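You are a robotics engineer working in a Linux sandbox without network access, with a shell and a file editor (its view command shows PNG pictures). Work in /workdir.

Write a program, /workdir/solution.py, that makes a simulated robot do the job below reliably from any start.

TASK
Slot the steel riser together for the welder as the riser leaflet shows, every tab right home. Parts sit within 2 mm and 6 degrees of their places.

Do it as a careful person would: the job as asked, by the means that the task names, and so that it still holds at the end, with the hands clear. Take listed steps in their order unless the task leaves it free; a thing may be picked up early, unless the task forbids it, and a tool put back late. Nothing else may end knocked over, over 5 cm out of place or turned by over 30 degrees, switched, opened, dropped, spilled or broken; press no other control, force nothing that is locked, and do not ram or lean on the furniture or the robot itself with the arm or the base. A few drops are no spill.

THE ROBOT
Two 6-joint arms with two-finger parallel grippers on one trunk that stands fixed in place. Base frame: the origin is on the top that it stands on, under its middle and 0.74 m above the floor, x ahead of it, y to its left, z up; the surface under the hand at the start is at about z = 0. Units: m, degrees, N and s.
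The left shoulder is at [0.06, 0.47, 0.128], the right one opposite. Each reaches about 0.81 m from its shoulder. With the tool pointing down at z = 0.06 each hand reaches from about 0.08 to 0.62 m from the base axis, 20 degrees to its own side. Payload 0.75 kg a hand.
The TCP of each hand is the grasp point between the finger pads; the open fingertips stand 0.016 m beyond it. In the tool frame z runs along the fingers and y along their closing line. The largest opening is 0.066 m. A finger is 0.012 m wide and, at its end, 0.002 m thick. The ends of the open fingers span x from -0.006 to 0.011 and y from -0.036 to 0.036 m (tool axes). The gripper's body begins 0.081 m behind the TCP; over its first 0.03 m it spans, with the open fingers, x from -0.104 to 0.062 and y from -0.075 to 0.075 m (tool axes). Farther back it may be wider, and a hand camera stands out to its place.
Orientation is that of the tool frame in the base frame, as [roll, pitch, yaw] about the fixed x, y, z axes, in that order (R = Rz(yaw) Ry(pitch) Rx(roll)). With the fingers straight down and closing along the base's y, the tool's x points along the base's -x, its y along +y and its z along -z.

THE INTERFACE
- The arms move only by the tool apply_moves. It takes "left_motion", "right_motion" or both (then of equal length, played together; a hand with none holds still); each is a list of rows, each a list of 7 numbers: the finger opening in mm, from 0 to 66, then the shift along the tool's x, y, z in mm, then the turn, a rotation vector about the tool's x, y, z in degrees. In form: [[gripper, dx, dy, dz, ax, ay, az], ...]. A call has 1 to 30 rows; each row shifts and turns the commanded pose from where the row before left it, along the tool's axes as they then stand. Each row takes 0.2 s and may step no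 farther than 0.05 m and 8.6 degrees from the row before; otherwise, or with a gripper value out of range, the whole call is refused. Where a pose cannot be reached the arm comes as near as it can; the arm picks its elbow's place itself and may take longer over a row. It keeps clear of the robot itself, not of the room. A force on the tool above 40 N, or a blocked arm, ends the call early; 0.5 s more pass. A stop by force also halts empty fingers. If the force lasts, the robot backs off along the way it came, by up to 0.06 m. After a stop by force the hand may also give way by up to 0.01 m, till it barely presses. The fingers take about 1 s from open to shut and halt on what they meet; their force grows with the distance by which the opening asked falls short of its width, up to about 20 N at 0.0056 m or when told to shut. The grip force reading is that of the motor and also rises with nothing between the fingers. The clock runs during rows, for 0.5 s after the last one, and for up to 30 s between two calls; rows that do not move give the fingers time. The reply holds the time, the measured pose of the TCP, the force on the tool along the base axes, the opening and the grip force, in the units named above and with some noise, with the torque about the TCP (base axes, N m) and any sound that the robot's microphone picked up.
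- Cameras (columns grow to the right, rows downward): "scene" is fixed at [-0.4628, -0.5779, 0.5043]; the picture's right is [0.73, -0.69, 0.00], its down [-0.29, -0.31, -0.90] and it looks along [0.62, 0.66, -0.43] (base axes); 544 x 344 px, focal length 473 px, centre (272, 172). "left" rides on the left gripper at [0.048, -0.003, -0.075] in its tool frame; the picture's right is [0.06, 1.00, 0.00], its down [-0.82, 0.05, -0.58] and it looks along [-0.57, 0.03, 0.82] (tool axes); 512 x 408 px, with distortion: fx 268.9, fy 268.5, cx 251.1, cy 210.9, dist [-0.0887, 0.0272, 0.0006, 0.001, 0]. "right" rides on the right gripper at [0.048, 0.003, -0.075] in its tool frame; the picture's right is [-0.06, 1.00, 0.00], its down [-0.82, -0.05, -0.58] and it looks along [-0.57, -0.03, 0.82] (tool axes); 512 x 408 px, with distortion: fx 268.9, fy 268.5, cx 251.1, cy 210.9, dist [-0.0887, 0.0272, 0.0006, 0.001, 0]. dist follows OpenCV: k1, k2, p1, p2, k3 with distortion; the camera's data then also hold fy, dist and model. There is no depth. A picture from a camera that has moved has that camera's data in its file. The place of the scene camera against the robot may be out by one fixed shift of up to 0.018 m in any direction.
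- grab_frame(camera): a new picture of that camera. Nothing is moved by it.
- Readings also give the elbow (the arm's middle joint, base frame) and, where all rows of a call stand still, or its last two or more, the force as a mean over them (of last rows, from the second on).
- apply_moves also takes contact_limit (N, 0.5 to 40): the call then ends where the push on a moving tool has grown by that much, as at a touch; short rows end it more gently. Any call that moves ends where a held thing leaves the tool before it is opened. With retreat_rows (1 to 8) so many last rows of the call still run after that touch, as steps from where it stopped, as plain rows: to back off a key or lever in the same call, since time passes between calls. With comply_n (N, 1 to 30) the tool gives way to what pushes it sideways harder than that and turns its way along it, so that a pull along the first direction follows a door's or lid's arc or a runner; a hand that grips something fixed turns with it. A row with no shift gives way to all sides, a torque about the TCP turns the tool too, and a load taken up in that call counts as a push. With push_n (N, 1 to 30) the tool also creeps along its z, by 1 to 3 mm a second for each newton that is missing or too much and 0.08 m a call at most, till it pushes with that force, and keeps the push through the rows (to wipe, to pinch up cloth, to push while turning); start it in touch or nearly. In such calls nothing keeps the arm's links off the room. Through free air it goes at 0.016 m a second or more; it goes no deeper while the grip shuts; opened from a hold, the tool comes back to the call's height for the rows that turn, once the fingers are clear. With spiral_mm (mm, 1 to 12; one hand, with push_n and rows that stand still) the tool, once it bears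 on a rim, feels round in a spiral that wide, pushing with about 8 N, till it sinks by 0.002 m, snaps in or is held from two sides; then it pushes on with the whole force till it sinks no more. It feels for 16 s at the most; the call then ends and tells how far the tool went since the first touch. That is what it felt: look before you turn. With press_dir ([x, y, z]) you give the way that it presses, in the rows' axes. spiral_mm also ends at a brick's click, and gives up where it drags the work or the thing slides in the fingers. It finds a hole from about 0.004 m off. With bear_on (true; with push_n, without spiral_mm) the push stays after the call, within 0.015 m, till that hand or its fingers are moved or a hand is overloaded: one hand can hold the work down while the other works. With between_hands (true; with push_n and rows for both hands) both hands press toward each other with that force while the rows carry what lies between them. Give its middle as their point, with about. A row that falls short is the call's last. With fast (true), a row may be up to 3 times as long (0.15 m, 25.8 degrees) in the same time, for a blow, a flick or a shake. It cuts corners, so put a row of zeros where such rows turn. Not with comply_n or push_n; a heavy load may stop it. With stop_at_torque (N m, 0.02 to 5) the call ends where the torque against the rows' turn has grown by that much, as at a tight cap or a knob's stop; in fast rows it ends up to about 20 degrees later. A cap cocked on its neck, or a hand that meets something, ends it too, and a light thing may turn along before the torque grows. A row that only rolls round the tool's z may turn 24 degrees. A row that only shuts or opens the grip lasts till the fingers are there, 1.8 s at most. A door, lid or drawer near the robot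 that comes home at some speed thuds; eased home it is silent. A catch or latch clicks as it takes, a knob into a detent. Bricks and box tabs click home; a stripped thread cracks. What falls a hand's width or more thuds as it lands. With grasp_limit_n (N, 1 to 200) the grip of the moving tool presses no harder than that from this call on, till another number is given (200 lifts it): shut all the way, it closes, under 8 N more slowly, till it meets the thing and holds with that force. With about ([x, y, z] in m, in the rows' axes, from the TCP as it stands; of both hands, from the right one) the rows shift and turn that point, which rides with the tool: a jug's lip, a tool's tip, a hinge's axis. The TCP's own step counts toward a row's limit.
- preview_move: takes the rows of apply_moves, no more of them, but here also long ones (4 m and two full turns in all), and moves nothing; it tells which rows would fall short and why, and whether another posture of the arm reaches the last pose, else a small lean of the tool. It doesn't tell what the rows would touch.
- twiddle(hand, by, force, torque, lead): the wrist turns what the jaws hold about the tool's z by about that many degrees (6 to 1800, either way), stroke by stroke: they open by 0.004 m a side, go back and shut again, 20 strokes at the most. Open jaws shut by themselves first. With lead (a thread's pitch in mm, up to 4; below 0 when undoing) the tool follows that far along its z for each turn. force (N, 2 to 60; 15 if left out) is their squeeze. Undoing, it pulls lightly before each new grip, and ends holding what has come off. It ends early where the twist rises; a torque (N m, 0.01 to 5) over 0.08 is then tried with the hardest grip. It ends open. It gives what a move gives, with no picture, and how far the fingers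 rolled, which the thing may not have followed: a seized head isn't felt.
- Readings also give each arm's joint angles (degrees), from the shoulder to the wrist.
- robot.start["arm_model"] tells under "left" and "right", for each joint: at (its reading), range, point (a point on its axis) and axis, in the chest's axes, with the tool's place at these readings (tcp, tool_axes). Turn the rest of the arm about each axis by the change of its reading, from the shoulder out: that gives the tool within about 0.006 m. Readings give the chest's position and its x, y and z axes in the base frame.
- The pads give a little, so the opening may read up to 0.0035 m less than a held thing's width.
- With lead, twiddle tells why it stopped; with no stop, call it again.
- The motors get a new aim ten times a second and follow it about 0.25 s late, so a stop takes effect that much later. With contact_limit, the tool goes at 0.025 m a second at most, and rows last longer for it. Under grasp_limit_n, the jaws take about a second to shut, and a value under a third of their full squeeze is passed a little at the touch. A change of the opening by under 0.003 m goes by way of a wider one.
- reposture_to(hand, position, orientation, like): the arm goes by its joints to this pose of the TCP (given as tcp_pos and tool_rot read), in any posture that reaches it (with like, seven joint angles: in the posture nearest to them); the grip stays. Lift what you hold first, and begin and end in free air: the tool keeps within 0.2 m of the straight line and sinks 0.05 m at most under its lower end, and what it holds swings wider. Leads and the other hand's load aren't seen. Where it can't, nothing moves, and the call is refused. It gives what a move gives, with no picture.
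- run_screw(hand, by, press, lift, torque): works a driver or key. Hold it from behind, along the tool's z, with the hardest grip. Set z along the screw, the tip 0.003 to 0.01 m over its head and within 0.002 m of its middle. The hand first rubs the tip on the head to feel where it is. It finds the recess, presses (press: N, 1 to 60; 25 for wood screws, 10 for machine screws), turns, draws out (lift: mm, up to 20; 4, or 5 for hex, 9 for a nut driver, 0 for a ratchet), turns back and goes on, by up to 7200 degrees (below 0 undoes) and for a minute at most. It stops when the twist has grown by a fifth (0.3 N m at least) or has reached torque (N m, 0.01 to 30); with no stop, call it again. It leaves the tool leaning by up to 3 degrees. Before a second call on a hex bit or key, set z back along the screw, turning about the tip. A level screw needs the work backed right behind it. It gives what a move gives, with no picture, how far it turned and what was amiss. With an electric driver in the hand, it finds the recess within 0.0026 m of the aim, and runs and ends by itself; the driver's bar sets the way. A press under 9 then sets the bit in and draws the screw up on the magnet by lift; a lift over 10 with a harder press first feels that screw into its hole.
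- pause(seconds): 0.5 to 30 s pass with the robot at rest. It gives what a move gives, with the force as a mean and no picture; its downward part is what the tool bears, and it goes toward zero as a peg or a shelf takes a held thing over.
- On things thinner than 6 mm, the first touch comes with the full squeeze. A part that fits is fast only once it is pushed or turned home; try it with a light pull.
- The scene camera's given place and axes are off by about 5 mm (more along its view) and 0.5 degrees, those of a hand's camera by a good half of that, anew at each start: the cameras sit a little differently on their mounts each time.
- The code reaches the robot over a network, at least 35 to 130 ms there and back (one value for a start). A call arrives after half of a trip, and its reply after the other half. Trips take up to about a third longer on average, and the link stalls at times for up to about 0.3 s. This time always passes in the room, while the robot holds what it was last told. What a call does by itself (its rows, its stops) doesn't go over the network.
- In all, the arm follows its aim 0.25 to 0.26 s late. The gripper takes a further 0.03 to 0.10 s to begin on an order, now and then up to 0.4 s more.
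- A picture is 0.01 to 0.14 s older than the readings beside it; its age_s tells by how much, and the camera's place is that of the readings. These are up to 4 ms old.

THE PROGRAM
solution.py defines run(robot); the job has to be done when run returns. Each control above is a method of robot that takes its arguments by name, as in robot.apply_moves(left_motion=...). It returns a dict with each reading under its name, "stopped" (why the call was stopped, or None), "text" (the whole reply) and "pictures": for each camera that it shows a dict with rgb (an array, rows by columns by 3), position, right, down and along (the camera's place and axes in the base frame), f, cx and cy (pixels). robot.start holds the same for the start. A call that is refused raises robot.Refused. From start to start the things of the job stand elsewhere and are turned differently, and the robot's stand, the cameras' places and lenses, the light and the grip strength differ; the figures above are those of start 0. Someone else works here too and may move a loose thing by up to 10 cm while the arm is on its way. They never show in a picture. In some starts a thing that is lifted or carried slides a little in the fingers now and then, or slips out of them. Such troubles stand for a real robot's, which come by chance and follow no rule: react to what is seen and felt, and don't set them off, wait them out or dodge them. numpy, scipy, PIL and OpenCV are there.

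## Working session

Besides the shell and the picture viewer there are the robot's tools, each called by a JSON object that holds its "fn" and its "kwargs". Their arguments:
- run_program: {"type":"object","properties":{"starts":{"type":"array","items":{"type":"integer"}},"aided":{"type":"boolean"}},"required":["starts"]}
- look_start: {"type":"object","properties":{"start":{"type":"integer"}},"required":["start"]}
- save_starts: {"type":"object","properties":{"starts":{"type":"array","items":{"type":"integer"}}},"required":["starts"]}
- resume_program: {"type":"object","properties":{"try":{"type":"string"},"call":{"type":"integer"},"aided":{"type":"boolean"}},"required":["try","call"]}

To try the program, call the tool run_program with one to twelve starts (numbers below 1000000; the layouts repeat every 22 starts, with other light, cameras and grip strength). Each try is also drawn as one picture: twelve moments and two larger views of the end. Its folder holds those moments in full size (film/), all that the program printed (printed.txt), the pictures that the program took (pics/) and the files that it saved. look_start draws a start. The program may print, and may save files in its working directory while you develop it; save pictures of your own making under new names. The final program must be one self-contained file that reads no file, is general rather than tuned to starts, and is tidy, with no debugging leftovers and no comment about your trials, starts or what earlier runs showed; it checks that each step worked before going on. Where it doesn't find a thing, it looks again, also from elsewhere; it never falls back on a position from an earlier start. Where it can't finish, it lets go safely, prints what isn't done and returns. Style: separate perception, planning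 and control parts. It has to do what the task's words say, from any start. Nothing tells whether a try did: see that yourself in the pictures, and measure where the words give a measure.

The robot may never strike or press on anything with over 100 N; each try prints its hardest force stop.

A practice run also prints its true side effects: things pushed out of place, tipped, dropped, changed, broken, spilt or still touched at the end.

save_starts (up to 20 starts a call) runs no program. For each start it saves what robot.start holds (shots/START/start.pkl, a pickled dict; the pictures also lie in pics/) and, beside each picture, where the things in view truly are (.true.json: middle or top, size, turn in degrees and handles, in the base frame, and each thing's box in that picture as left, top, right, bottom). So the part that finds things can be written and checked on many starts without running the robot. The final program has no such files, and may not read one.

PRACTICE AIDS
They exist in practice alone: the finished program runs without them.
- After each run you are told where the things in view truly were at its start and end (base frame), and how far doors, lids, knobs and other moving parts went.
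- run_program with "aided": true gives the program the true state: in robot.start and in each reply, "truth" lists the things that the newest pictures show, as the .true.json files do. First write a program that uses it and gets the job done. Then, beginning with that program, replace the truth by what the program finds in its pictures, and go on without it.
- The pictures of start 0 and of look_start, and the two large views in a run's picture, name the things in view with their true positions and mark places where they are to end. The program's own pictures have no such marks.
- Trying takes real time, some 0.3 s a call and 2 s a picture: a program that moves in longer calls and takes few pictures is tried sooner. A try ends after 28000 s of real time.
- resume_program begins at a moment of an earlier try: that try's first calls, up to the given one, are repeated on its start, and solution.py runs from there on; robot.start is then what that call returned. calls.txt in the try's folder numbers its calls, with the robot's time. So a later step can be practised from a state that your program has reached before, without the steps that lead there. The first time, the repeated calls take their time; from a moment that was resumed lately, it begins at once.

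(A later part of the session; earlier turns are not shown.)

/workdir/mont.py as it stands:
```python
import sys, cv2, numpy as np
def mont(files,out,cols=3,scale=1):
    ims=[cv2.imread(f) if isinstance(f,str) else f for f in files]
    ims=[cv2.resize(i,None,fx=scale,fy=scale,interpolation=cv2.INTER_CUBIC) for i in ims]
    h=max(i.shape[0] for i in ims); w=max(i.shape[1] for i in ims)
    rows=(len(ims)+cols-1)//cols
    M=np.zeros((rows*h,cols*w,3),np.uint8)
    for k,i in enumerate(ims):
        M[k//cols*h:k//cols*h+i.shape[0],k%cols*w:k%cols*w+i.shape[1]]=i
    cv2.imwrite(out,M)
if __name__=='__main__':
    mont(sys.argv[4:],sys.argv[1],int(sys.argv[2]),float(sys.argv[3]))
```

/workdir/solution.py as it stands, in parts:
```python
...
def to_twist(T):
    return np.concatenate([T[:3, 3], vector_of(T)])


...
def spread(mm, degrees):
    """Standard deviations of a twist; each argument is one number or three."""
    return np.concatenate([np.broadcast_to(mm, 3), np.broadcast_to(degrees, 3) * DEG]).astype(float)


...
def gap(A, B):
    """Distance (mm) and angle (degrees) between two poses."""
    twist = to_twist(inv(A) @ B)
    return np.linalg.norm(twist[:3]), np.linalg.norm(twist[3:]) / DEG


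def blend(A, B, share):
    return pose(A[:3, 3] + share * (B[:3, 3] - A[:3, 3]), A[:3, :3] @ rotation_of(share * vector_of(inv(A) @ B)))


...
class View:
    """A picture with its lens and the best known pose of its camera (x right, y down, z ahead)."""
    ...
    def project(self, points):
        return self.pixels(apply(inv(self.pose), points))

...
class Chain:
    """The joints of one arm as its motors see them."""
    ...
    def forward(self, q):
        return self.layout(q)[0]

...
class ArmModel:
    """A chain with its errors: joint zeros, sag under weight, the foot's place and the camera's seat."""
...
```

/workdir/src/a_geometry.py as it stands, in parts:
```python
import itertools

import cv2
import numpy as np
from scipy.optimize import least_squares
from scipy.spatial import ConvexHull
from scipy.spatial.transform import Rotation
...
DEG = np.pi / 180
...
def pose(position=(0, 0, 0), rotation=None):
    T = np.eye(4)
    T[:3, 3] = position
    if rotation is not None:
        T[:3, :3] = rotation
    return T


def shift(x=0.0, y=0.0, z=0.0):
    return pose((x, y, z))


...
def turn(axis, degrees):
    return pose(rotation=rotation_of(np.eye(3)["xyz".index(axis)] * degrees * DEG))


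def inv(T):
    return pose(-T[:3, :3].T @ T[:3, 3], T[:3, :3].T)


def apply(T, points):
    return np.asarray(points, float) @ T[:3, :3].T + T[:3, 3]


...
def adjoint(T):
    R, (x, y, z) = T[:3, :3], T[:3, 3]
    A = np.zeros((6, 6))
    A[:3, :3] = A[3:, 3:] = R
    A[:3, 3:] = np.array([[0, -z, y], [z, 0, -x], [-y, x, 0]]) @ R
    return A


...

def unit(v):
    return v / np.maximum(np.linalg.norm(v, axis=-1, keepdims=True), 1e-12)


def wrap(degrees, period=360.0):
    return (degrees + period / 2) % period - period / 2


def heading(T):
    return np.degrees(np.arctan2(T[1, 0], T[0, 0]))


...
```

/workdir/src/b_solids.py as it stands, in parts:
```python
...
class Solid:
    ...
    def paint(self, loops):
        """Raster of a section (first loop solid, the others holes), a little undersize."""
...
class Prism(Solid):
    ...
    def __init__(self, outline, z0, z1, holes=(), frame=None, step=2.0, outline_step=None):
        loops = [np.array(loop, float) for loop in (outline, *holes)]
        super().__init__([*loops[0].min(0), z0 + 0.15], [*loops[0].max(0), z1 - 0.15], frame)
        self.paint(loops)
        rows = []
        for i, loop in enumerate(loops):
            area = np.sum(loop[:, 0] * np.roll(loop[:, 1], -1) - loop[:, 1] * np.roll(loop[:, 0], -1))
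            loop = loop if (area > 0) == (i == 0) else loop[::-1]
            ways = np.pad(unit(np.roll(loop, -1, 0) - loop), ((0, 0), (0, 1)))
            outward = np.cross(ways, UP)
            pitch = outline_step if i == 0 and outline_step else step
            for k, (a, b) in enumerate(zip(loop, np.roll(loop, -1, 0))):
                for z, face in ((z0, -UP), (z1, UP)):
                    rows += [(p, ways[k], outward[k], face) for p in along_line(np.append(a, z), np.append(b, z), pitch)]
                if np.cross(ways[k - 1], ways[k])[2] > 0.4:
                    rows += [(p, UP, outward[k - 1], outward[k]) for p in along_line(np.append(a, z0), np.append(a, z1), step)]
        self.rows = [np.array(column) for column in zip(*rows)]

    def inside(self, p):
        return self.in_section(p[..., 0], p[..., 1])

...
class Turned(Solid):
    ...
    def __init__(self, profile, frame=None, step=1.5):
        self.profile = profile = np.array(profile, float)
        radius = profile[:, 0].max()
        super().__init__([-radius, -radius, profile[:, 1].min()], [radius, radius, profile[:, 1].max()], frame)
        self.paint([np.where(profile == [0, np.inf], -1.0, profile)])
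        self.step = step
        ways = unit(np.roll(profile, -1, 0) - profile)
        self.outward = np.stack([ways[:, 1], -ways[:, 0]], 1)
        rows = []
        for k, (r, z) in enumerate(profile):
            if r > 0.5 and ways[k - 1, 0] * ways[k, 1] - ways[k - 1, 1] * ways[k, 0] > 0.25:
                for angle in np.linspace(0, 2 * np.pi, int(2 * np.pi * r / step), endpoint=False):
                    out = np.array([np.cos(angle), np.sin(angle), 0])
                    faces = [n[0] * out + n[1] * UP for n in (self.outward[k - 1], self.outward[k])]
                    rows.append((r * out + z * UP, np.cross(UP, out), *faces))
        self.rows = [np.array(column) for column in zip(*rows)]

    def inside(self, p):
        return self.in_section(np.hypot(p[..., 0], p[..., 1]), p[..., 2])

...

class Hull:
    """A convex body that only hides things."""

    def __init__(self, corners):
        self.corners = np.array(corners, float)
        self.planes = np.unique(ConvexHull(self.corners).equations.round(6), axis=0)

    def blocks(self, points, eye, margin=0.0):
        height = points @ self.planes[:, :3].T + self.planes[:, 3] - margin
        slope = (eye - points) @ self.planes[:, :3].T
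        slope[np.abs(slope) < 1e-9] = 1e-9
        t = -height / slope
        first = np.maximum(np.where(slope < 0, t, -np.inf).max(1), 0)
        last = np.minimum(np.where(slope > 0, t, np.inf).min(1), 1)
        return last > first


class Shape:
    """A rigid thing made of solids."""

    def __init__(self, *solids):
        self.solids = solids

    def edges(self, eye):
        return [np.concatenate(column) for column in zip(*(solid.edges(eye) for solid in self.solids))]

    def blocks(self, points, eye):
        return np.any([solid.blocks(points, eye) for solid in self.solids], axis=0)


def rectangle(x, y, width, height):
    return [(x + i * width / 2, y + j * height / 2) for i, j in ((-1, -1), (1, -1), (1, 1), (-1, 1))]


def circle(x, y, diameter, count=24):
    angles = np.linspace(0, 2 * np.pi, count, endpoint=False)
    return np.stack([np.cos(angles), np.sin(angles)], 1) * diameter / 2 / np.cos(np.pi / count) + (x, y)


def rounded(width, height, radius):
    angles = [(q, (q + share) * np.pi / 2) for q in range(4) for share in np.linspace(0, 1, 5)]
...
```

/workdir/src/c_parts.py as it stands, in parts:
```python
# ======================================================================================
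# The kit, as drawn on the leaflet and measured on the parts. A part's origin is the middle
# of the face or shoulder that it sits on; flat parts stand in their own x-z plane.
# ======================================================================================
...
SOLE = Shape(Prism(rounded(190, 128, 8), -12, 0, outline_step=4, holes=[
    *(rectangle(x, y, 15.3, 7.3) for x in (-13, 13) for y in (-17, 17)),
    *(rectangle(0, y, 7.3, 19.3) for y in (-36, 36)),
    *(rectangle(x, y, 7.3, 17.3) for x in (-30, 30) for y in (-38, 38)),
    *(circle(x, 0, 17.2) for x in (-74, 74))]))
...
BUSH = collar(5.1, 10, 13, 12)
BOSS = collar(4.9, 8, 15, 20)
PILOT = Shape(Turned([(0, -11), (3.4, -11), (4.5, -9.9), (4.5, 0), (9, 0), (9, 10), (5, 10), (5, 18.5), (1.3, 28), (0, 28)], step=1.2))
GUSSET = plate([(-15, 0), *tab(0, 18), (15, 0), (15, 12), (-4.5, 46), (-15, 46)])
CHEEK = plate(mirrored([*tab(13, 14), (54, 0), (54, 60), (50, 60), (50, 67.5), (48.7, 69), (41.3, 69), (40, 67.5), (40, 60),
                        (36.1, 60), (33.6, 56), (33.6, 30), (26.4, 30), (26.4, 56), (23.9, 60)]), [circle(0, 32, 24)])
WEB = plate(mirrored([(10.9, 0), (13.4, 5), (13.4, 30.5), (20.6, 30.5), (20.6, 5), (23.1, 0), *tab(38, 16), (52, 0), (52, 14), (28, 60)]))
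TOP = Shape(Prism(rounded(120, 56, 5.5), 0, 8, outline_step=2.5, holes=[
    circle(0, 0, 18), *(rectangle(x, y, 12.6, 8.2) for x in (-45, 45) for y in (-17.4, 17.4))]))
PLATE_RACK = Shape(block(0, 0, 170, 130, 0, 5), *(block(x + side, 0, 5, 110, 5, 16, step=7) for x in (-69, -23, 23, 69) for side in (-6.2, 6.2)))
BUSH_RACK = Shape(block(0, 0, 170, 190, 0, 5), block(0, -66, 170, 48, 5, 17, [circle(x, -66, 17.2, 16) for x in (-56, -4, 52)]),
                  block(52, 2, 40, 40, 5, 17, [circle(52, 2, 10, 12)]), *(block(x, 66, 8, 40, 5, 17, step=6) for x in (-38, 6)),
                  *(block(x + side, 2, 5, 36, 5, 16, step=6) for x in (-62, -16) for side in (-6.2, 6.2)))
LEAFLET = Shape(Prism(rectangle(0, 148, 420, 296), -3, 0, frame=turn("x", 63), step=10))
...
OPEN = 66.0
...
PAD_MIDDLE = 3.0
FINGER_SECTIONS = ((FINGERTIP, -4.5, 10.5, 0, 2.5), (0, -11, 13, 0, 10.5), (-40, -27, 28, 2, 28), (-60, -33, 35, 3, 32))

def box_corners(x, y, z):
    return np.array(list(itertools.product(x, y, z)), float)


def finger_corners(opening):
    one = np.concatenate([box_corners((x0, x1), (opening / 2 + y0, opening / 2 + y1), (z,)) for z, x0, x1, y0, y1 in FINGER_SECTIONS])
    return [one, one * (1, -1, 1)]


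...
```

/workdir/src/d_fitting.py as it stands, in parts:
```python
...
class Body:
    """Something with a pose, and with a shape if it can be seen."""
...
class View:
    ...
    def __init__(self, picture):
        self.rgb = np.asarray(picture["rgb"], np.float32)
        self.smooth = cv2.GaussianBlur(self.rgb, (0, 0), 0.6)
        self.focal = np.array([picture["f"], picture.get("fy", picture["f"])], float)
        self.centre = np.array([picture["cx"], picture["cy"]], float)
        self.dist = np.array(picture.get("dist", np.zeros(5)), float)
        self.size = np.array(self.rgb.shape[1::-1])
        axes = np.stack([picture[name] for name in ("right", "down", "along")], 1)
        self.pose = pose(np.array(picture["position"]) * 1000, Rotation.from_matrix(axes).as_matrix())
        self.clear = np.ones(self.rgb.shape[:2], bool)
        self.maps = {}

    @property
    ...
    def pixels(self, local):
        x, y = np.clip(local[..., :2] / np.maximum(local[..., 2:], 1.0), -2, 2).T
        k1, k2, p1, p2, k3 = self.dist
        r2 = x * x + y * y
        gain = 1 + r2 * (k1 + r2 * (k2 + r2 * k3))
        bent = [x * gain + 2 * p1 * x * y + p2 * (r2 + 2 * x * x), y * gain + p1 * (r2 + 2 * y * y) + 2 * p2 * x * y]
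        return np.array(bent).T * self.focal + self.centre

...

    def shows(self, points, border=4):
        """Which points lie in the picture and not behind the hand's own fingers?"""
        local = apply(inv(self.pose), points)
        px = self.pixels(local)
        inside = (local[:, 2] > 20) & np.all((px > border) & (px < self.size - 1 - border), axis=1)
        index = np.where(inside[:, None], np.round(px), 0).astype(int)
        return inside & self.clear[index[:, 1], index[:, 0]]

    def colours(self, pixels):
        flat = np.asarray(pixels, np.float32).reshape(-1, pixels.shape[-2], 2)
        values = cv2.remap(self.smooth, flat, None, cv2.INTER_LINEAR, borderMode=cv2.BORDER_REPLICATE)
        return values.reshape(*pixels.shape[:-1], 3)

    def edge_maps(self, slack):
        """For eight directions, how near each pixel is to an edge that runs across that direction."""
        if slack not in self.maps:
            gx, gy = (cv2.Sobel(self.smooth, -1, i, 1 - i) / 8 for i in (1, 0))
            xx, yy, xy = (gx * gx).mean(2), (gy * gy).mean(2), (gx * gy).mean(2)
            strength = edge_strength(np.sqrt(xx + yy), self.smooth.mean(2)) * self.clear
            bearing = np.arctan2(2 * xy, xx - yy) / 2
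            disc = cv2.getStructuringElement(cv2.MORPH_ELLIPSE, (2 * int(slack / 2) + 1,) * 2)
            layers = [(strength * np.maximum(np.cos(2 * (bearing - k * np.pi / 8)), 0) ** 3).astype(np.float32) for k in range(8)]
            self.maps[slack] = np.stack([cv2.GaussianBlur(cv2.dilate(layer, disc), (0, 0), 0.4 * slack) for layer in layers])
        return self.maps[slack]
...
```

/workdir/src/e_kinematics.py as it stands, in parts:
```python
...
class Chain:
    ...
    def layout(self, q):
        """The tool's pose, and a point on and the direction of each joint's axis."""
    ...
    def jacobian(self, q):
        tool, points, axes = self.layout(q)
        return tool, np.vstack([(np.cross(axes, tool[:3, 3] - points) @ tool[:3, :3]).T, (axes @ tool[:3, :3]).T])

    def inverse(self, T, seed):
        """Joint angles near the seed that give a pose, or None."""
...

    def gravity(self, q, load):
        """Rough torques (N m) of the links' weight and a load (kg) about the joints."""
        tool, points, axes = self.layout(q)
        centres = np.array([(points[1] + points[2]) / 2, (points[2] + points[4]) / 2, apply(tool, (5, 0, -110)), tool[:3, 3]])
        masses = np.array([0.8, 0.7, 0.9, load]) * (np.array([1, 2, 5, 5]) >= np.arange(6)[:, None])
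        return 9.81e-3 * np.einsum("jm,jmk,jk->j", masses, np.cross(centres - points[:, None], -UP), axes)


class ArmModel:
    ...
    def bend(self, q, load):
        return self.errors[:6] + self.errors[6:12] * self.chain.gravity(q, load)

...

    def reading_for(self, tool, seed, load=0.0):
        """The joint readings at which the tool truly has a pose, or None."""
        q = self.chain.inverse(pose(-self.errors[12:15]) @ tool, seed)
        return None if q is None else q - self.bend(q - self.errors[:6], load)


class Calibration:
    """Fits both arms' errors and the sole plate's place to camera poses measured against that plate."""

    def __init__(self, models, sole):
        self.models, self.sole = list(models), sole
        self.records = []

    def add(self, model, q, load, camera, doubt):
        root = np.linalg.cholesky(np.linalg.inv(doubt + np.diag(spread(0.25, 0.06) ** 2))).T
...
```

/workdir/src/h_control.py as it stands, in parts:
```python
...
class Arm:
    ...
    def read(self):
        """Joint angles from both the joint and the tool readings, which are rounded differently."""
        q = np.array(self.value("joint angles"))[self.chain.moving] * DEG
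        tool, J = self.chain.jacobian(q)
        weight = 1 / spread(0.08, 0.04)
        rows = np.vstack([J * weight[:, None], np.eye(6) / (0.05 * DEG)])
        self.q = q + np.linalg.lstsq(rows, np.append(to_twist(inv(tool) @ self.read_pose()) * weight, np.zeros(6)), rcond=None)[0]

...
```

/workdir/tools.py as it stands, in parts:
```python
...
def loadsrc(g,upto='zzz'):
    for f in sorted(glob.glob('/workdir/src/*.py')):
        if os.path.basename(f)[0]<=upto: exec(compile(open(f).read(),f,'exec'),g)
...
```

View /workdir/v/a.png

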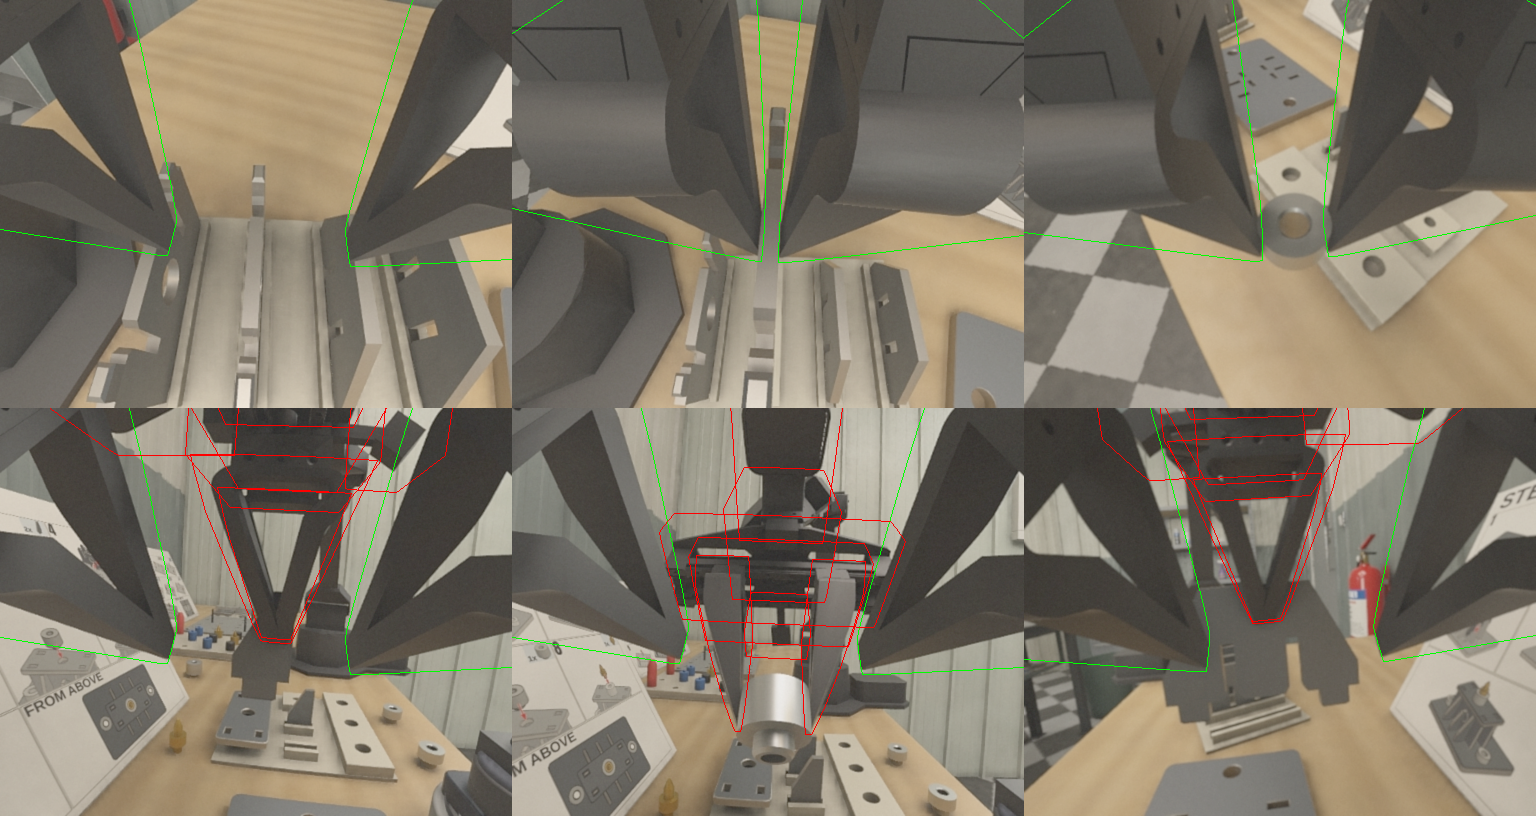

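```bash
cd /workdir; python - <<'E'
s=open('src/b_solids.py').read()
s=s.replace('''        self.paint(loops)
        rows = []
''','''        self.paint(loops)
        self.hulls = [Hull(apply(self.frame, [(*corner, z) for corner in loops[0] for z in (z0, z1)]))]
        rows = []
''')
s=s.replace('''        self.step = step
        ways''','''        self.hulls = [Hull(apply(self.frame, [(*corner, z) for r, z in profile for corner in circle(0, 0, 2 * r, 10)]))]
        self.step = step
        ways''')
old=s[s.index("class Hull:"):s.index("def rectangle")]
new='''class Hull:
    """A convex body that hides things and must be kept clear of."""

    def __init__(self, corners):
        hull = ConvexHull(np.array(corners, float))
        self.corners, self.faces = hull.points[hull.vertices], hull.points[hull.simplices]
        self.planes = np.unique(hull.equations.round(6), axis=0)
        self.centre = self.corners.mean(0)
        self.radius = np.linalg.norm(self.corners - self.centre, axis=1).max()
        self.hulls = [self]

    def blocks(self, points, eye):
        height = points @ self.planes[:, :3].T + self.planes[:, 3]
        slope = (eye - points) @ self.planes[:, :3].T
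        slope[np.abs(slope) < 1e-9] = 1e-9
        t = -height / slope
        first = np.maximum(np.where(slope < 0, t, -np.inf).max(1), 0)
        last = np.minimum(np.where(slope > 0, t, np.inf).min(1), 1)
        return last > first

    def distances(self, points):
        """At least how far the points are from the hull; below zero inside."""
        return (points @ self.planes[:, :3].T + self.planes[:, 3]).max(1)

    def skin(self, pitch):
        """Points spread over the surface."""
        points = []
        for face in self.faces:
            count = int(np.linalg.norm(face - np.roll(face, 1, 0), axis=1).max() / pitch * 2) + 1
            shares = [(i, j, count - i - j) for i in range(count + 1) for j in range(count + 1 - i)]
            points.append(np.array(shares) @ face / count)
        points = np.concatenate(points)
        return np.concatenate([self.corners, points[np.unique(np.round(points / pitch), axis=0, return_index=True)[1]]])


class Shape:
    """A rigid thing made of solids or of other shapes."""

    def __init__(self, *solids, frame=None):
        self.solids = solids
        self.frame = np.eye(4) if frame is None else frame
        self.hulls = [hull if frame is None else Hull(apply(frame, hull.corners)) for solid in solids for hull in solid.hulls]

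    def edges(self, eye):
        local = apply(inv(self.frame), eye)
        points, along, contour = (np.concatenate(column) for column in zip(*(solid.edges(local) for solid in self.solids)))
        return apply(self.frame, points), along @ self.frame[:3, :3].T, contour

    def blocks(self, points, eye):
        back = inv(self.frame)
        points, eye = apply(back, points), apply(back, eye)
        return np.any([solid.blocks(points, eye) for solid in self.solids], axis=0)


'''
s=s.replace(old,new)
open('src/b_solids.py','w').write(s)

s=open('src/a_geometry.py').read()
s=s.replace("import itertools\n","import functools\nimport itertools\n").replace("from scipy.optimize import least_squares\n","")
s=s.replace('''def unit(v):''','''def about(frame, sigma):
    """The covariance of a body's twist, given standard deviations in a frame that is fixed to it."""
    return adjoint(frame) @ np.diag(sigma**2) @ adjoint(frame).T


def unit(v):''')
open('src/a_geometry.py','w').write(s)

s=open('src/c_parts.py').read()
s=s.replace("(0, -11, 13, 0, 10.5), (-40, -27, 28, 2, 28), (-60, -33, 35, 3, 32))","(0, -11, 12.5, 0, 10), (-40, -26, 25, 3, 27), (-60, -32, 32, 4, 31))")
s=s.replace('''
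# ======================================================================================
# The hand,''','''

class Kind:
    """One kind of part: its look, its seats in the sole plate's frame, and how to hold it."""

    def __init__(self, name, shape, seats, mass, foot, entry, width, grip, depth, turns, tilts=(0,)):
        self.name, self.shape, self.seats, self.mass = name, shape, seats, mass
        self.foot = foot  # how far it reaches below its origin
        self.entry = entry  # how high over its seat it first meets the work
        self.width = width  # across the pads
        self.grip = np.array(grip, float)  # the point between the pads
        self.depth = depth  # how far the fingertips reach past that point
        self.turns = turns  # the turns about its z axis that leave it the same
        self.tilts = tilts  # the tilts of the hand with which it may be held
        self.round = len(turns) > 2
        self.height = max(hull.corners[:, 2].max() for hull in shape.hulls)

    def postures(self):
        """The poses in which a round part rests on a level at the origin."""
        lying = shift(0, 0, self.width / 2) @ turn("y", 90) @ shift(*-self.grip)
        return {"standing": shift(0, 0, self.foot), "lying": lying}


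ANY_TURN = range(0, 360, 15)
ANY_TILT = (0, -20, 20, -48, -60, 60, -72, 72)
ACROSS = turn("z", 90)

BUSHES = Kind("short bush", BUSH, [shift(x) for x in (-74, 74)], 0.05, 10, 10, 26, (0, 0, 8), 5, ANY_TURN, ANY_TILT)
GUSSETS = Kind("gusset", GUSSET, [turn("z", yaw) @ shift(36) for yaw in (90, -90)], 0.06, 11, 11, 6, (-7, 0, 32), 8, (0,))
CHEEKS = Kind("cheek plate", CHEEK, [shift(0, y) for y in (-17, 17)], 0.28, 11, 11, 6, (0, 0, 54), 6, (0, 180))
WEBS = Kind("cross web", WEB, [shift(x) @ ACROSS for x in (-30, 30)], 0.22, 11, 60, 6, (0, 0, 55), 6, (0, 180))
TOPS = Kind("top plate", TOP, [shift(0, 0, 60)], 0.39, 0, 9, 56, (0, 0, 4), 8, (0, 180))
BOSSES = Kind("tall boss", BOSS, [shift(0, 0, 68)], 0.11, 8, 8, 30, (0, 0, 11), 7, ANY_TURN, ANY_TILT)
PILOTS = Kind("brass pilot", PILOT, [shift(0, 0, 88)], 0.035, 11, 11, 18, (0, 0, 7), 4.5, ANY_TURN, ANY_TILT)

LEAFLET_ORDER = (BUSHES, GUSSETS, CHEEKS, WEBS, TOPS, BOSSES, PILOTS)

RACKS = {
    "plate rack": (PLATE_RACK, [(kind, shift(x, 0, 16) @ ACROSS) for kind, x in ((CHEEKS, -69), (CHEEKS, -23), (WEBS, 23), (WEBS, 69))]),
    "bush rack": (BUSH_RACK, [(GUSSETS, shift(x, 2, 16) @ ACROSS) for x in (-62, -16)] + [(TOPS, shift(-16, 66, 17))])}

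# ======================================================================================
# The hand,''')
s=s[:s.index("def finger_corners")]+'''@functools.lru_cache(None)
def fingers(opening):
    one = np.concatenate([box_corners((x0, x1), (opening / 2 + y0, opening / 2 + y1), (z,)) for z, x0, x1, y0, y1 in FINGER_SECTIONS])
    return Shape(Hull(one), Hull(one * (1, -1, 1)))


@functools.lru_cache(None)
def whole_hand(opening):
    """Fingers, carriages, rail, camera, bracket and wrist."""
    boxes = [((-33, 33), (-opening / 2 - 34, opening / 2 + 34), (-81, -58)), ((-36, 38), (-75, 75), (-111, -81)),
             ((35, 64), (-24, 24), (-115, -68)), ((-104, -30), (-26, 26), (-160, -85)), ((-40, 40), (-40, 40), (-225, -111))]
    return Shape(fingers(opening), *(Hull(box_corners(*box)) for box in boxes))


@functools.lru_cache(None)
def hand_skin(opening):
    return np.concatenate([hull.skin(5 if k < 2 else 16) for k, hull in enumerate(whole_hand(opening).hulls)])


'''
open('src/c_parts.py','w').write(s)

s=open('src/d_fitting.py').read()
s=s.replace('''        self.clear = np.ones(self.rgb.shape[:2], bool)
        self.maps = {}
''','''        self.clear = np.ones(self.rgb.shape[:2], bool)
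        self.screens, self.maps = [], {}
''')
old=s[s.index("    def shows("):s.index("    def colours(")]
new='''    def shows(self, points, border=4):
        """Which points lie in the picture and not behind a hand?"""
        local = apply(inv(self.pose), points)
        px = self.pixels(local)
        shown = (local[:, 2] > 20) & np.all((px > border) & (px < self.size - 1 - border), axis=1)
        for screen in self.screens:
            shown &= ~screen.blocks(local, np.zeros(3))
        return shown

    def screen_off(self, shape, at):
        """Take note of something in front of the camera, such as fingers."""
        screen = Body("screen", shape, inv(self.pose) @ at)
        self.screens.append(screen)
        clear = self.clear.astype(np.uint8)
        for hull in shape.hulls:
            shares = np.linspace(0, 1, 12)[:, None, None, None]
            local = apply(screen.pose, (shares * hull.faces + (1 - shares) * np.roll(hull.faces, 1, 1)).reshape(-1, 3))
            local = local[(local[:, 2] > 5) & (np.abs(local[:, :2]).max(1) < 1.6 * local[:, 2])]
            if len(local) > 2:
                cv2.fillConvexPoly(clear, cv2.convexHull(np.round(self.pixels(local)).astype(np.int32)), 0)
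        self.clear = clear.astype(bool)

'''
s=s.replace(old,new)
open('src/d_fitting.py','w').write(s)

s=open('src/e_kinematics.py').read()
s=s.replace('''    def gravity(self''','''    def posture(self, T):
        """The joint angles for a pose with the elbow up and the wrist unflipped, or None."""
        wrist = (T @ inv(self.tool) @ pose(self.points[4]))[:3, 3] - self.points[1]
        if np.linalg.norm(wrist) > np.linalg.norm(np.diff(self.points[[1, 2, 4]], axis=0), axis=1).sum() - 12:
            return None
        seed = np.array([0, 10, 70, 0, 90, 0]) * DEG
        ahead = self.layout(seed)[1][4] - self.points[1]
        seed[0] = self.axes[0, 2] * wrap((np.arctan2(wrist[1], wrist[0]) - np.arctan2(ahead[1], ahead[0])) / DEG) * DEG
        tool, J = self.jacobian(seed)
        seed[5] = J[5, 5] * heading(inv(tool) @ T) * DEG
        q = self.inverse(T, seed)
        return None if q is None else wrap(q, 2 * np.pi)

    def allows(self, q, margin=2 * DEG):
        return q is not None and bool(np.all((q > self.limits[:, 0] + margin) & (q < self.limits[:, 1] - margin)))

    def gravity(self''')
old=s[s.index("    def reading_for"):s.index("class Calibration")]
new='''    def reading_for(self, tool, seed=None, load=0.0):
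        """The joint readings at which the tool truly has a pose, or None if it is out of reach."""
        tool = pose(-self.errors[12:15]) @ tool
        q = self.chain.posture(tool) if seed is None else self.chain.inverse(tool, seed)
        if q is not None:
            q = q - self.bend(q - self.errors[:6], load)
        return q if self.chain.allows(q) else None


'''
s=s.replace(old,new)
open('src/e_kinematics.py','w').write(s)
E
python - <<'E'
import cv2,glob
from mont import mont
mont([sorted(glob.glob(f'/workdir/shots/{k}/pics/*scene.png'))[0] for k in (1,3,5,7,9,11,13,17,20)],'/workdir/v/a.png',3,0.9)
E
```

```text
(no output)
```

View /workdir/v/a.png

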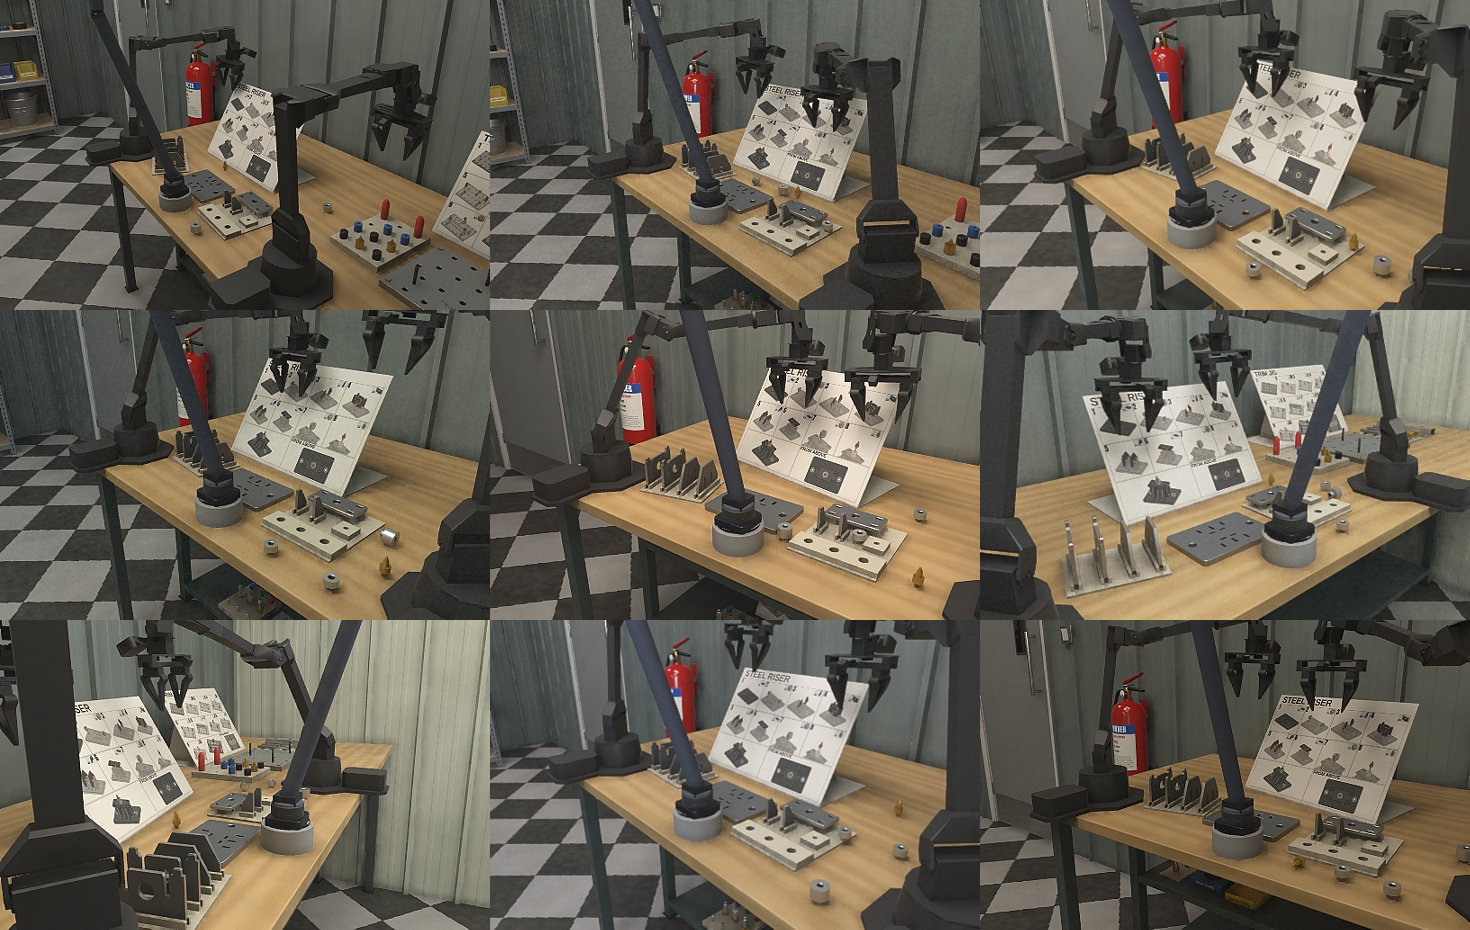

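```bash
cd /workdir; cat > src/g_planning.py <<'E'
# ======================================================================================
# Planning: hand poses and ways between them that keep clear of everything.
# ======================================================================================

DOWN = turn("y", 180)


def hand_pose(position, yaw=0.0, pitch=0.0):
    """A tool pose with the fingers down. At yaw 0 its camera looks ahead; negative pitch lifts its gaze."""
    return pose(position) @ turn("z", yaw) @ turn("y", pitch) @ DOWN


def aimed(arm, target, yaw, pitch, distance, below=12.0):
    """A tool pose whose camera has a target at a distance, so many degrees to the clear side of its axis."""
    tool, seat = hand_pose((0, 0, 0), yaw, pitch), arm.model.seat
    spot = seat[:3, 3] + distance * (turn("y", below) @ seat)[:3, 2]
    return pose(target - apply(tool, spot)) @ tool


def rod(start, end, radius):
    start, end = np.array(start, float), np.array(end, float)
    across = np.linalg.svd((end - start)[None])[2][1:]
    return Hull([centre + corner @ across for centre in (start, end) for corner in circle(0, 0, 2 * radius, 10)])


FIXTURES = Body("robot", Shape(
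    rod((0, 0, 0), (0, 0, 40), 45), rod((0, 0, 40), (-5, 0, 88), 38), rod((0, 0, 70), (-190, 0, 520), 20),
    *(piece for y in (-470, 470) for piece in (rod((60, y, 0), (60, y, 22), 105), rod((60, y, 0), (60, y, 170), 65)))))


class Planner:
    """Judges poses and routes by their clearance from what is on the bench and from the other arm."""

    ROOMY = 15.0
    CRUISE = 150.0

    def __init__(self, bench, arms):
        self.bench, self.arms = bench, arms

    def other(self, arm):
        return next(one for one in self.arms if one is not arm)

    @staticmethod
    def arm_body(arm, q, opening):
        tool, points, _ = arm.layout(q)
        return Body(arm.side, Shape(*whole_hand(round(opening)).hulls, rod(*apply(inv(tool), points[[2, 4]]), 40)), tool)

    def obstacles(self, arm, but=(), other_at=None):
        other = self.other(arm)
        arm_poses = [other.q] if other_at is None else other_at
        bodies = [FIXTURES, *self.bench.bodies(), *(self.arm_body(other, q, other.opening) for q in arm_poses)]
        return [body for body in bodies if body not in but and body is not arm.held]

    def clearance(self, arm, q, obstacles, opening=None):
        """The least distance, up to ROOMY, from the hand, its forearm and its load to obstacles and table."""
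        tool, joints, _ = arm.layout(q)
        points = hand_skin(round(arm.opening if opening is None else opening))
        if arm.held is not None:
            points = np.concatenate([points, apply(arm.grip, arm.held.kind.skin)])
        points = np.concatenate([apply(tool, points), np.linspace(joints[2], joints[4], 8)])
        radii = np.append(np.zeros(len(points) - 8), np.full(8, 40.0))
        least = min(self.ROOMY, 3 * points[:, 2].min())
        for body in obstacles:
            local = apply(inv(body.pose), points)
            low, high = body.shape.bounds
            near = np.all((local > low - radii[:, None] - least) & (local < high + radii[:, None] + least), axis=1)
            for hull in body.shape.hulls if near.any() else ():
                least = min(least, (hull.distances(local[near]) - radii[near]).min())
        return least

    @staticmethod
    def line(arm, q, end):
        """Joint readings along the straight line from where q puts the tool to another pose."""
        start, joints = arm.layout(q)[0], []
        distance, angle = gap(start, end)
        count = int(max(distance / 28, angle / 7)) + 1
        for share in np.arange(1, count + 1) / count:
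            q = arm.joints_for(blend(start, end, share), q)
            if q is None:
                return None
            joints.append(q)
        return joints

    @staticmethod
    def swing(arm, q, end, pace):
        """Joint readings evenly between two postures."""
        ways = [arm.layout(q + share * (end - q))[0] for share in np.linspace(0, 1, 7)]
        distance, angle = np.sum([gap(a, b) for a, b in zip(ways, ways[1:])], axis=0)
        count = int(max(distance / pace, angle / 7.6)) + 1
        return [q + (end - q) * (k + 1) / count for k in range(count)]

    def route(self, arm, goal):
        """Joint readings from the arm's place to a goal: direct, or up, across and down; None if there is no way."""
        end, start = arm.joints_for(goal), arm.tool
        if end is None:
            return None
        obstacles = self.obstacles(arm)
        needed = min(10.0, self.clearance(arm, arm.q, obstacles), self.clearance(arm, end, obstacles)) - 2
        hang = 0 if arm.held is None else arm.held.kind.height
        hub = hand_pose((190, arm.sign * 230, 220), -90 * arm.sign)
        ways = [([], None, [])]
        for height, middle in itertools.product((self.CRUISE - 40 + hang, self.CRUISE + hang, self.CRUISE + 60 + hang), (None, hub)):
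            ways.append(([shift(0, 0, max(height - start[2, 3], 0)) @ start], middle, [shift(0, 0, max(height - goal[2, 3], 0)) @ goal]))
        for up, middle, down in ways:
            joints = self.way(arm, up, middle, down, end, goal)
            if joints and all(self.clearance(arm, q, obstacles) >= needed for q in joints[:-1]):
                return joints
        return None

    def way(self, arm, up, middle, down, end, goal):
        pace = 45.0 if arm.held is None else 32.0
        joints = self.line(arm, arm.q, up[0]) if up else []
        over = arm.joints_for(down[0]) if down else end
        if joints is None or over is None:
            return None
        stops = [over]
        if middle is not None:
            at_hub = arm.joints_for(middle)
            stops = [np.append(at_hub[:5], q[5]) for q in (arm.q, over)] + stops
        for stop in stops:
            joints += self.swing(arm, joints[-1] if joints else arm.q, stop, pace)
        descent = self.line(arm, over, goal) if down else []
        return None if descent is None else joints + descent


E
python - <<'E'
s=open('/workdir/src/b_solids.py').read()
s=s.replace('''for hull in solid.hulls]

    def edges''','''for hull in solid.hulls]
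        corners = np.concatenate([hull.corners for hull in self.hulls])
        self.bounds = corners.min(0), corners.max(0)

    def edges''')
s=s.replace('''        self.centre = self.corners.mean(0)
        self.radius = np.linalg.norm(self.corners - self.centre, axis=1).max()
''','')
open('/workdir/src/b_solids.py','w').write(s)
s=open('/workdir/src/c_parts.py').read()
s=s.replace('''        self.height = max(hull.corners[:, 2].max() for hull in shape.hulls)
''','''        self.height = shape.bounds[1][2]
        self.skin = shape.hulls[0].skin(8)
''')
open('/workdir/src/c_parts.py','w').write(s)
E
cat > src/h_control.py <<'E'
# ======================================================================================
# Control: the two arms.
# ======================================================================================


class Trouble(Exception):
    """A step did not work."""


class Link:
    """The robot and its newest readings."""

    def __init__(self, robot):
        self.robot, self.reading = robot, robot.start
        self.arms = [Arm(self, side) for side in ("left", "right")]

    def take(self, reply):
        self.reading = reply
        for arm in self.arms:
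            arm.read()
        return reply


class Arm:
    """One arm. Poses given to it and by it are true ones; its model turns them into motor terms."""

    DEAD_BAND = np.array([0.1, 0.4, 0.22, 0.05, 0.08, 0.04]) * DEG
    FINE = np.array([0.02, 0.03, 0.03, 0.06, 0.06, 0.1]) * DEG

    def __init__(self, link, side):
        self.link, self.side, self.sign = link, side, 1 if side == "left" else -1
        start = link.reading
        self.chain = Chain(start["arm_model"][side], np.array(start["chest position"]) * 1000)
        self.model = ArmModel(self.chain, inv(self.read_pose()) @ View(start["pictures"][side]).pose)
        self.q = self.chain.at.copy()
        self.aim = self.q.copy()
        self.slack = np.zeros(6)
        self.opening = OPEN
        self.held, self.grip = None, None
        self.drift = np.eye(4)

    def value(self, name):
        return self.link.reading[f"{self.side}_{name}"]

    def read_pose(self):
        return pose(np.array(self.value("tcp_pos")) * 1000, Rotation.from_euler("xyz", self.value("tool_rot"), degrees=True).as_matrix())

    def read(self):
        """Joint angles from both the joint and the tool readings, which are rounded differently."""
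        q = np.array(self.value("joint angles"))[self.chain.moving] * DEG
        tool, J = self.chain.jacobian(q)
        weight = 1 / spread(0.08, 0.04)
        rows = np.vstack([J * weight[:, None], np.eye(6) / (0.05 * DEG)])
        self.q = q + np.linalg.lstsq(rows, np.append(to_twist(inv(tool) @ self.read_pose()) * weight, np.zeros(6)), rcond=None)[0]
        if self.held is not None:
            self.held.pose = self.tool @ self.grip

    @property
    def width(self):
        return self.value("width") * 1000

    @property
    def load(self):
        return 0.0 if self.held is None else self.held.kind.mass

    @property
    def tool(self):
        return self.drift @ self.model.tool(self.q, self.load)

    def layout(self, q):
        """The true tool pose, joint places and joint axes at some readings."""
        tool, points, axes = self.chain.layout(q + self.model.bend(q, self.load))
        return self.drift @ pose(self.model.errors[12:15]) @ tool, points, axes

    def joints_for(self, tool, seed=None):
        return self.model.reading_for(inv(self.drift) @ tool, seed, self.load)

    def rows_through(self, aims):
        rows, last = [], self.chain.forward(self.aim)
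        for command in map(self.chain.forward, aims):
            distance, angle = gap(last, command)
            count = int(max(distance / 49, angle / 8.4)) + 1
            for part in [blend(last, command, (k + 1) / count) for k in range(count)]:
                twist = to_twist(inv(last) @ part)
                rows.append([float(v) for v in (self.opening, *twist[:3], *(twist[3:] / DEG))])
                last = part
        return rows

    def send(self, aims, **options):
        """Give the motors some aims (joint angles) in turn; the reason if the robot stopped or fell short."""
        rows, before = self.rows_through(aims), self.q
        for first in range(0, len(rows), 30):
            reply = self.link.take(self.link.robot.apply_moves(**{f"{self.side}_motion": rows[first:first + 30]}, **options))
            if reply["stopped"] or "out of reach" in reply["text"]:
                self.aim, self.slack = self.q.copy(), np.zeros(6)
                return reply["stopped"] or "out of reach"
        moved, asked = self.q - before, aims[-1] - self.aim
        self.aim = aims[-1]
        self.slack = np.clip(self.slack + asked - moved, -self.DEAD_BAND, self.DEAD_BAND)
        sliding = (np.abs(moved) > 0.1 * DEG) & (moved * asked > 0)
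        self.slack[sliding] = (np.sign(moved) * self.DEAD_BAND)[sliding]
        return None

    def follow(self, joints):
        """Go along some joint readings."""
        reason = self.send(joints)
        if reason:
            raise Trouble(f"the {self.side} arm was stopped ({reason})")

    def nudge(self, tool):
        """One small step toward a pose, with each joint's aim led across its dead band."""
        error = self.joints_for(tool, self.q) - self.q
        lead = np.sign(error) * self.DEAD_BAND * np.clip(np.abs(error) / self.FINE - 0.5, 0, 1)
        return self.send([self.aim + 0.85 * error + np.where(np.abs(error) > self.FINE, lead - self.slack, 0)])

    def set_fingers(self, opening):
        self.opening = opening
        return self.send([self.aim] * 2)

    def picture(self):
        """A view from the hand's camera, with the fingers of both hands screened off."""
        view = View(self.link.robot.grab_frame(camera=self.side)["pictures"][self.side])
        view.pose = self.tool @ self.model.seat
        for arm in self.link.arms:
            view.screen_off((fingers if arm is self else whole_hand)(round(max(arm.width, 0))), arm.tool)
        return view


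E
cat > exlib3.py <<'E'
import pickle,time
np.set_printoptions(precision=2,suppress=True,linewidth=170)
LOG=[];MOVES=[];OUT=open('ex.txt','w');T0=time.time()
def P(*a): print(*a,file=OUT,flush=True)
_pic=Arm.picture; _send=Arm.send
def picture(self):
    class Spy:
        def grab_frame(s,camera):
            s.r=real.grab_frame(camera=camera); return s.r
    real=self.link.robot; spy=Spy(); self.link.robot=spy
    try: v=_pic(self)
    finally: self.link.robot=real
    v.index=len(LOG)
    LOG.append(dict(tag=getattr(self.link,'tag',''),side=self.side,pic=spy.r['pictures'][self.side],pose=v.pose.copy(),tools={a.side:a.tool for a in self.link.arms},widths={a.side:a.width for a in self.link.arms},
       seat=self.model.seat,q={a.side:a.q for a in self.link.arms},truth=spy.r.get('truth'),time=self.link.reading['time']))
    return v
def send(self,aims,**o):
    a0,q0=self.aim.copy(),self.q.copy(); r=_send(self,aims,**o)
    MOVES.append(dict(side=self.side,a0=a0,q0=q0,aims=np.array(aims),q=self.q.copy(),load=self.load,r=r,t=self.link.reading['time'],f=self.value('ft_force'),w=self.width,tag=getattr(self.link,'tag','')))
    if r: P('STOP',self.side,r,self.link.reading['text'][:400])
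    return r
Arm.picture=picture; Arm.send=send
def save(start=None):
    st={k:v for k,v in start.items()} if start else None
    pickle.dump(dict(pics=LOG,moves=MOVES,start=st),open('log.pkl','wb'))
E
cat > ex6.py <<'E'
class B0:
    def __init__(s): s.list=[]
    def bodies(s): return s.list
def run(robot):
  try:
    link=Link(robot); L,R=link.arms; bench=B0(); pl=Planner(bench,link.arms)
    def go(arm,T):
        j=pl.route(arm,T)
        if j is None: P('no route',arm.side,T[:3,3]); return False
        try: arm.follow(j)
        except Trouble as e: P(e); return False
        return True
    def park(a): go(a,hand_pose((170,a.sign*260,230),-90*a.sign))
    for a in (L,R): a.follow(pl.line(a,a.q,shift(-60,0,20)@a.tool)); park(a)
    t=[t for t in robot.start['truth'] if t['name']=='slotted sole plate']
    S=np.array(t[0]['centre'])*1000+(0,0,6) if t else np.array([130,30,12.])
    for a in (L,R):
        link.tag='first'; go(a,aimed(a,np.array([140,a.sign*40,0]),-90*a.sign,10,330,5)); a.picture()
        link.tag='cal'
        for yaw,pitch,dist,up in [(-90,20,200,5),(-90,-25,220,10),(-30,0,210,15),(-150,0,210,15)]:
            if go(a,aimed(a,S,a.sign*yaw,pitch,dist,up)): a.picture()
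        link.tag='survey'
        for x,y,yaw,pitch in ([(150,250,-90,5),(230,170,-20,0),(40,200,-120,0)] if a is L else [(230,-150,20,0),(230,-310,20,0),(60,-290,90,5),(40,-140,110,0)]):
            if go(a,aimed(a,np.array([x,y,0]),yaw,pitch,290,12)): a.picture()
        park(a)
    P('time',time.time()-T0,link.reading['time'])
  finally: save(robot.start)
E
cat src/*.py exlib3.py ex6.py > solution.py
cat > tools2.py <<'E'
from tools import *
loadsrc(globals(),'h')
def start_of(k): return pickle.load(open(f'/workdir/shots/{k}/start.pkl','rb'))
def truth_of(k):
    import json
    out={}
    for f in glob.glob(f'/workdir/shots/{k}/pics/*.true.json'):
        for t in json.load(open(f))['things']: out[(t['name'],tuple(t['centre']))]=t
    return list(out.values())
class FakeRobot:
    def __init__(s,k): s.start=start_of(k)
def draw_hulls(im,v,body,col=(0,0,255)):
    for h in body.shape.hulls:
        px=v.project(apply(body.pose,h.corners)); cv2.polylines(im,[cv2.convexHull(np.round(px).astype(np.int32))],True,col)
E
python - <<'E'
from tools2 import *
import time
ims=[]
for k in (5,11):
    v=View(start_of(k)['pictures']['scene']); im=v.rgb[...,::-1].astype(np.uint8).copy()
    draw_hulls(im,v,FIXTURES)
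    for t in truth_of(k):
        T=pose(np.array(t['centre'])*(1000,1000,0))@turn('z',t['yaw'])
        if t['name']=='riser leaflet': draw_hulls(im,v,Body('',LEAFLET,T@shift(0,-96.5,0)),(0,255,0))
        if t['name']=='slotted sole plate': draw_hulls(im,v,Body('',SOLE,T@shift(0,0,12)),(0,255,0))
    ims.append(im)
mont(ims,'v/a.png',2,1.3)
link=Link(FakeRobot(0)); L,R=link.arms
class B0:
    def bodies(s): return []
pl=Planner(B0(),link.arms)
print(len(hand_skin(66)))
for a in (L,R):
    for T in [hand_pose((170,a.sign*260,230),-90*a.sign),aimed(a,np.array([140,a.sign*40,0]),-90*a.sign,10,330,5)]+[aimed(a,np.array([130,50,12]),a.sign*yaw,pitch,dist,up) for yaw,pitch,dist,up in [(-90,20,200,5),(-90,-25,220,10),(-30,0,210,15),(-150,0,210,15)]]+[hand_pose((170,a.sign*260,230),-90*a.sign)]:
        t=time.time(); j=pl.route(a,T); print(a.side,T[:3,3],None if j is None else (len(j),j[-1]/DEG),round(time.time()-t,2))
        if j: a.q=j[-1]
E
```

```text
1530
left [170. 260. 230.] (12, array([ 62.34, -23.1 , 112.63,  -0.02,  90.51, -27.7 ])) 0.01
left [130.87 119.97 226.57] (4, array([ 79.55,   6.11,  83.24,  -1.84, 100.52, -10.67])) 0.01
left [125.37  66.65 121.1 ] (3, array([82.1 , 25.54, 76.81, -2.72, 97.51, -7.82])) 0.01
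left [124.68 143.66 104.05] (7, array([ 75.02, -13.14, 132.83,  10.55,  36.56, -22.18])) 0.02
left [106.    58.11 132.99] (9, array([83.61, 12.66, 91.79,  0.04, 75.57, 53.55])) 0.02
left [149.02  66.73 132.99] (16, array([ 77.55,  12.39,  92.18,  -0.04,  75.44, -72.48])) 0.03
left [170. 260. 230.] (8, array([ 62.34, -23.1 , 112.63,  -0.02,  90.51, -27.7 ])) 0.02
right [ 170. -260.  230.] (12, array([ 62.36, -23.08, 112.59,  -0.02,  90.52, -27.69])) 0.01
right [ 131.02 -119.99  226.62] (4, array([ 79.54,   6.15,  83.18,  -1.85, 100.55, -10.69])) 0.01
right [125.46  33.36 121.15] None 0.0
right [124.78 -43.69 104.09] (5, array([ 79.27,   4.23, 113.06,   7.27,  38.36, -15.51])) 0.01
right [106.04  41.81 133.05] (9, array([84.85, 33.25, 59.3 ,  0.04, 87.47, 54.8 ])) 0.02
right [149.08  33.35 133.05] (16, array([ 79.97,  32.56,  60.48,  -0.04,  86.97, -70.08])) 0.03
right [ 170. -260.  230.] (8, array([ 62.36, -23.08, 112.59,  -0.02,  90.52, -27.69])) 0.01
```

View /workdir/v/a.png

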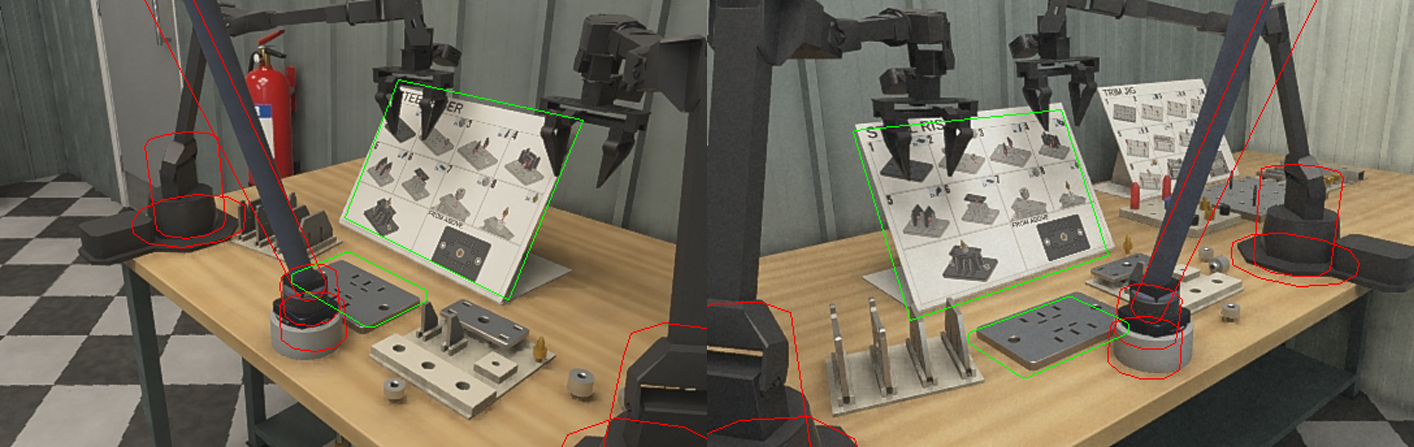

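```bash
cd /workdir; sed -i 's/rod((0, 0, 0), (0, 0, 40), 45), rod((0, 0, 40), (-5, 0, 88), 38), rod((0, 0, 70), (-190, 0, 520), 20),/rod((0, 0, 0), (0, 0, 38), 49), rod((0, 0, 38), (0, 0, 68), 42), rod((0, 0, 60), (-8, 0, 95), 30), rod((0, 0, 70), (-140, 0, 520), 20),/' src/g_planning.py; sed -i 's/\[(-90,20,200,5),/[(-90,10 if a is L else 3,200,5),/' ex6.py; cat src/*.py exlib3.py ex6.py > solution.py
```

```text
(no output)
```

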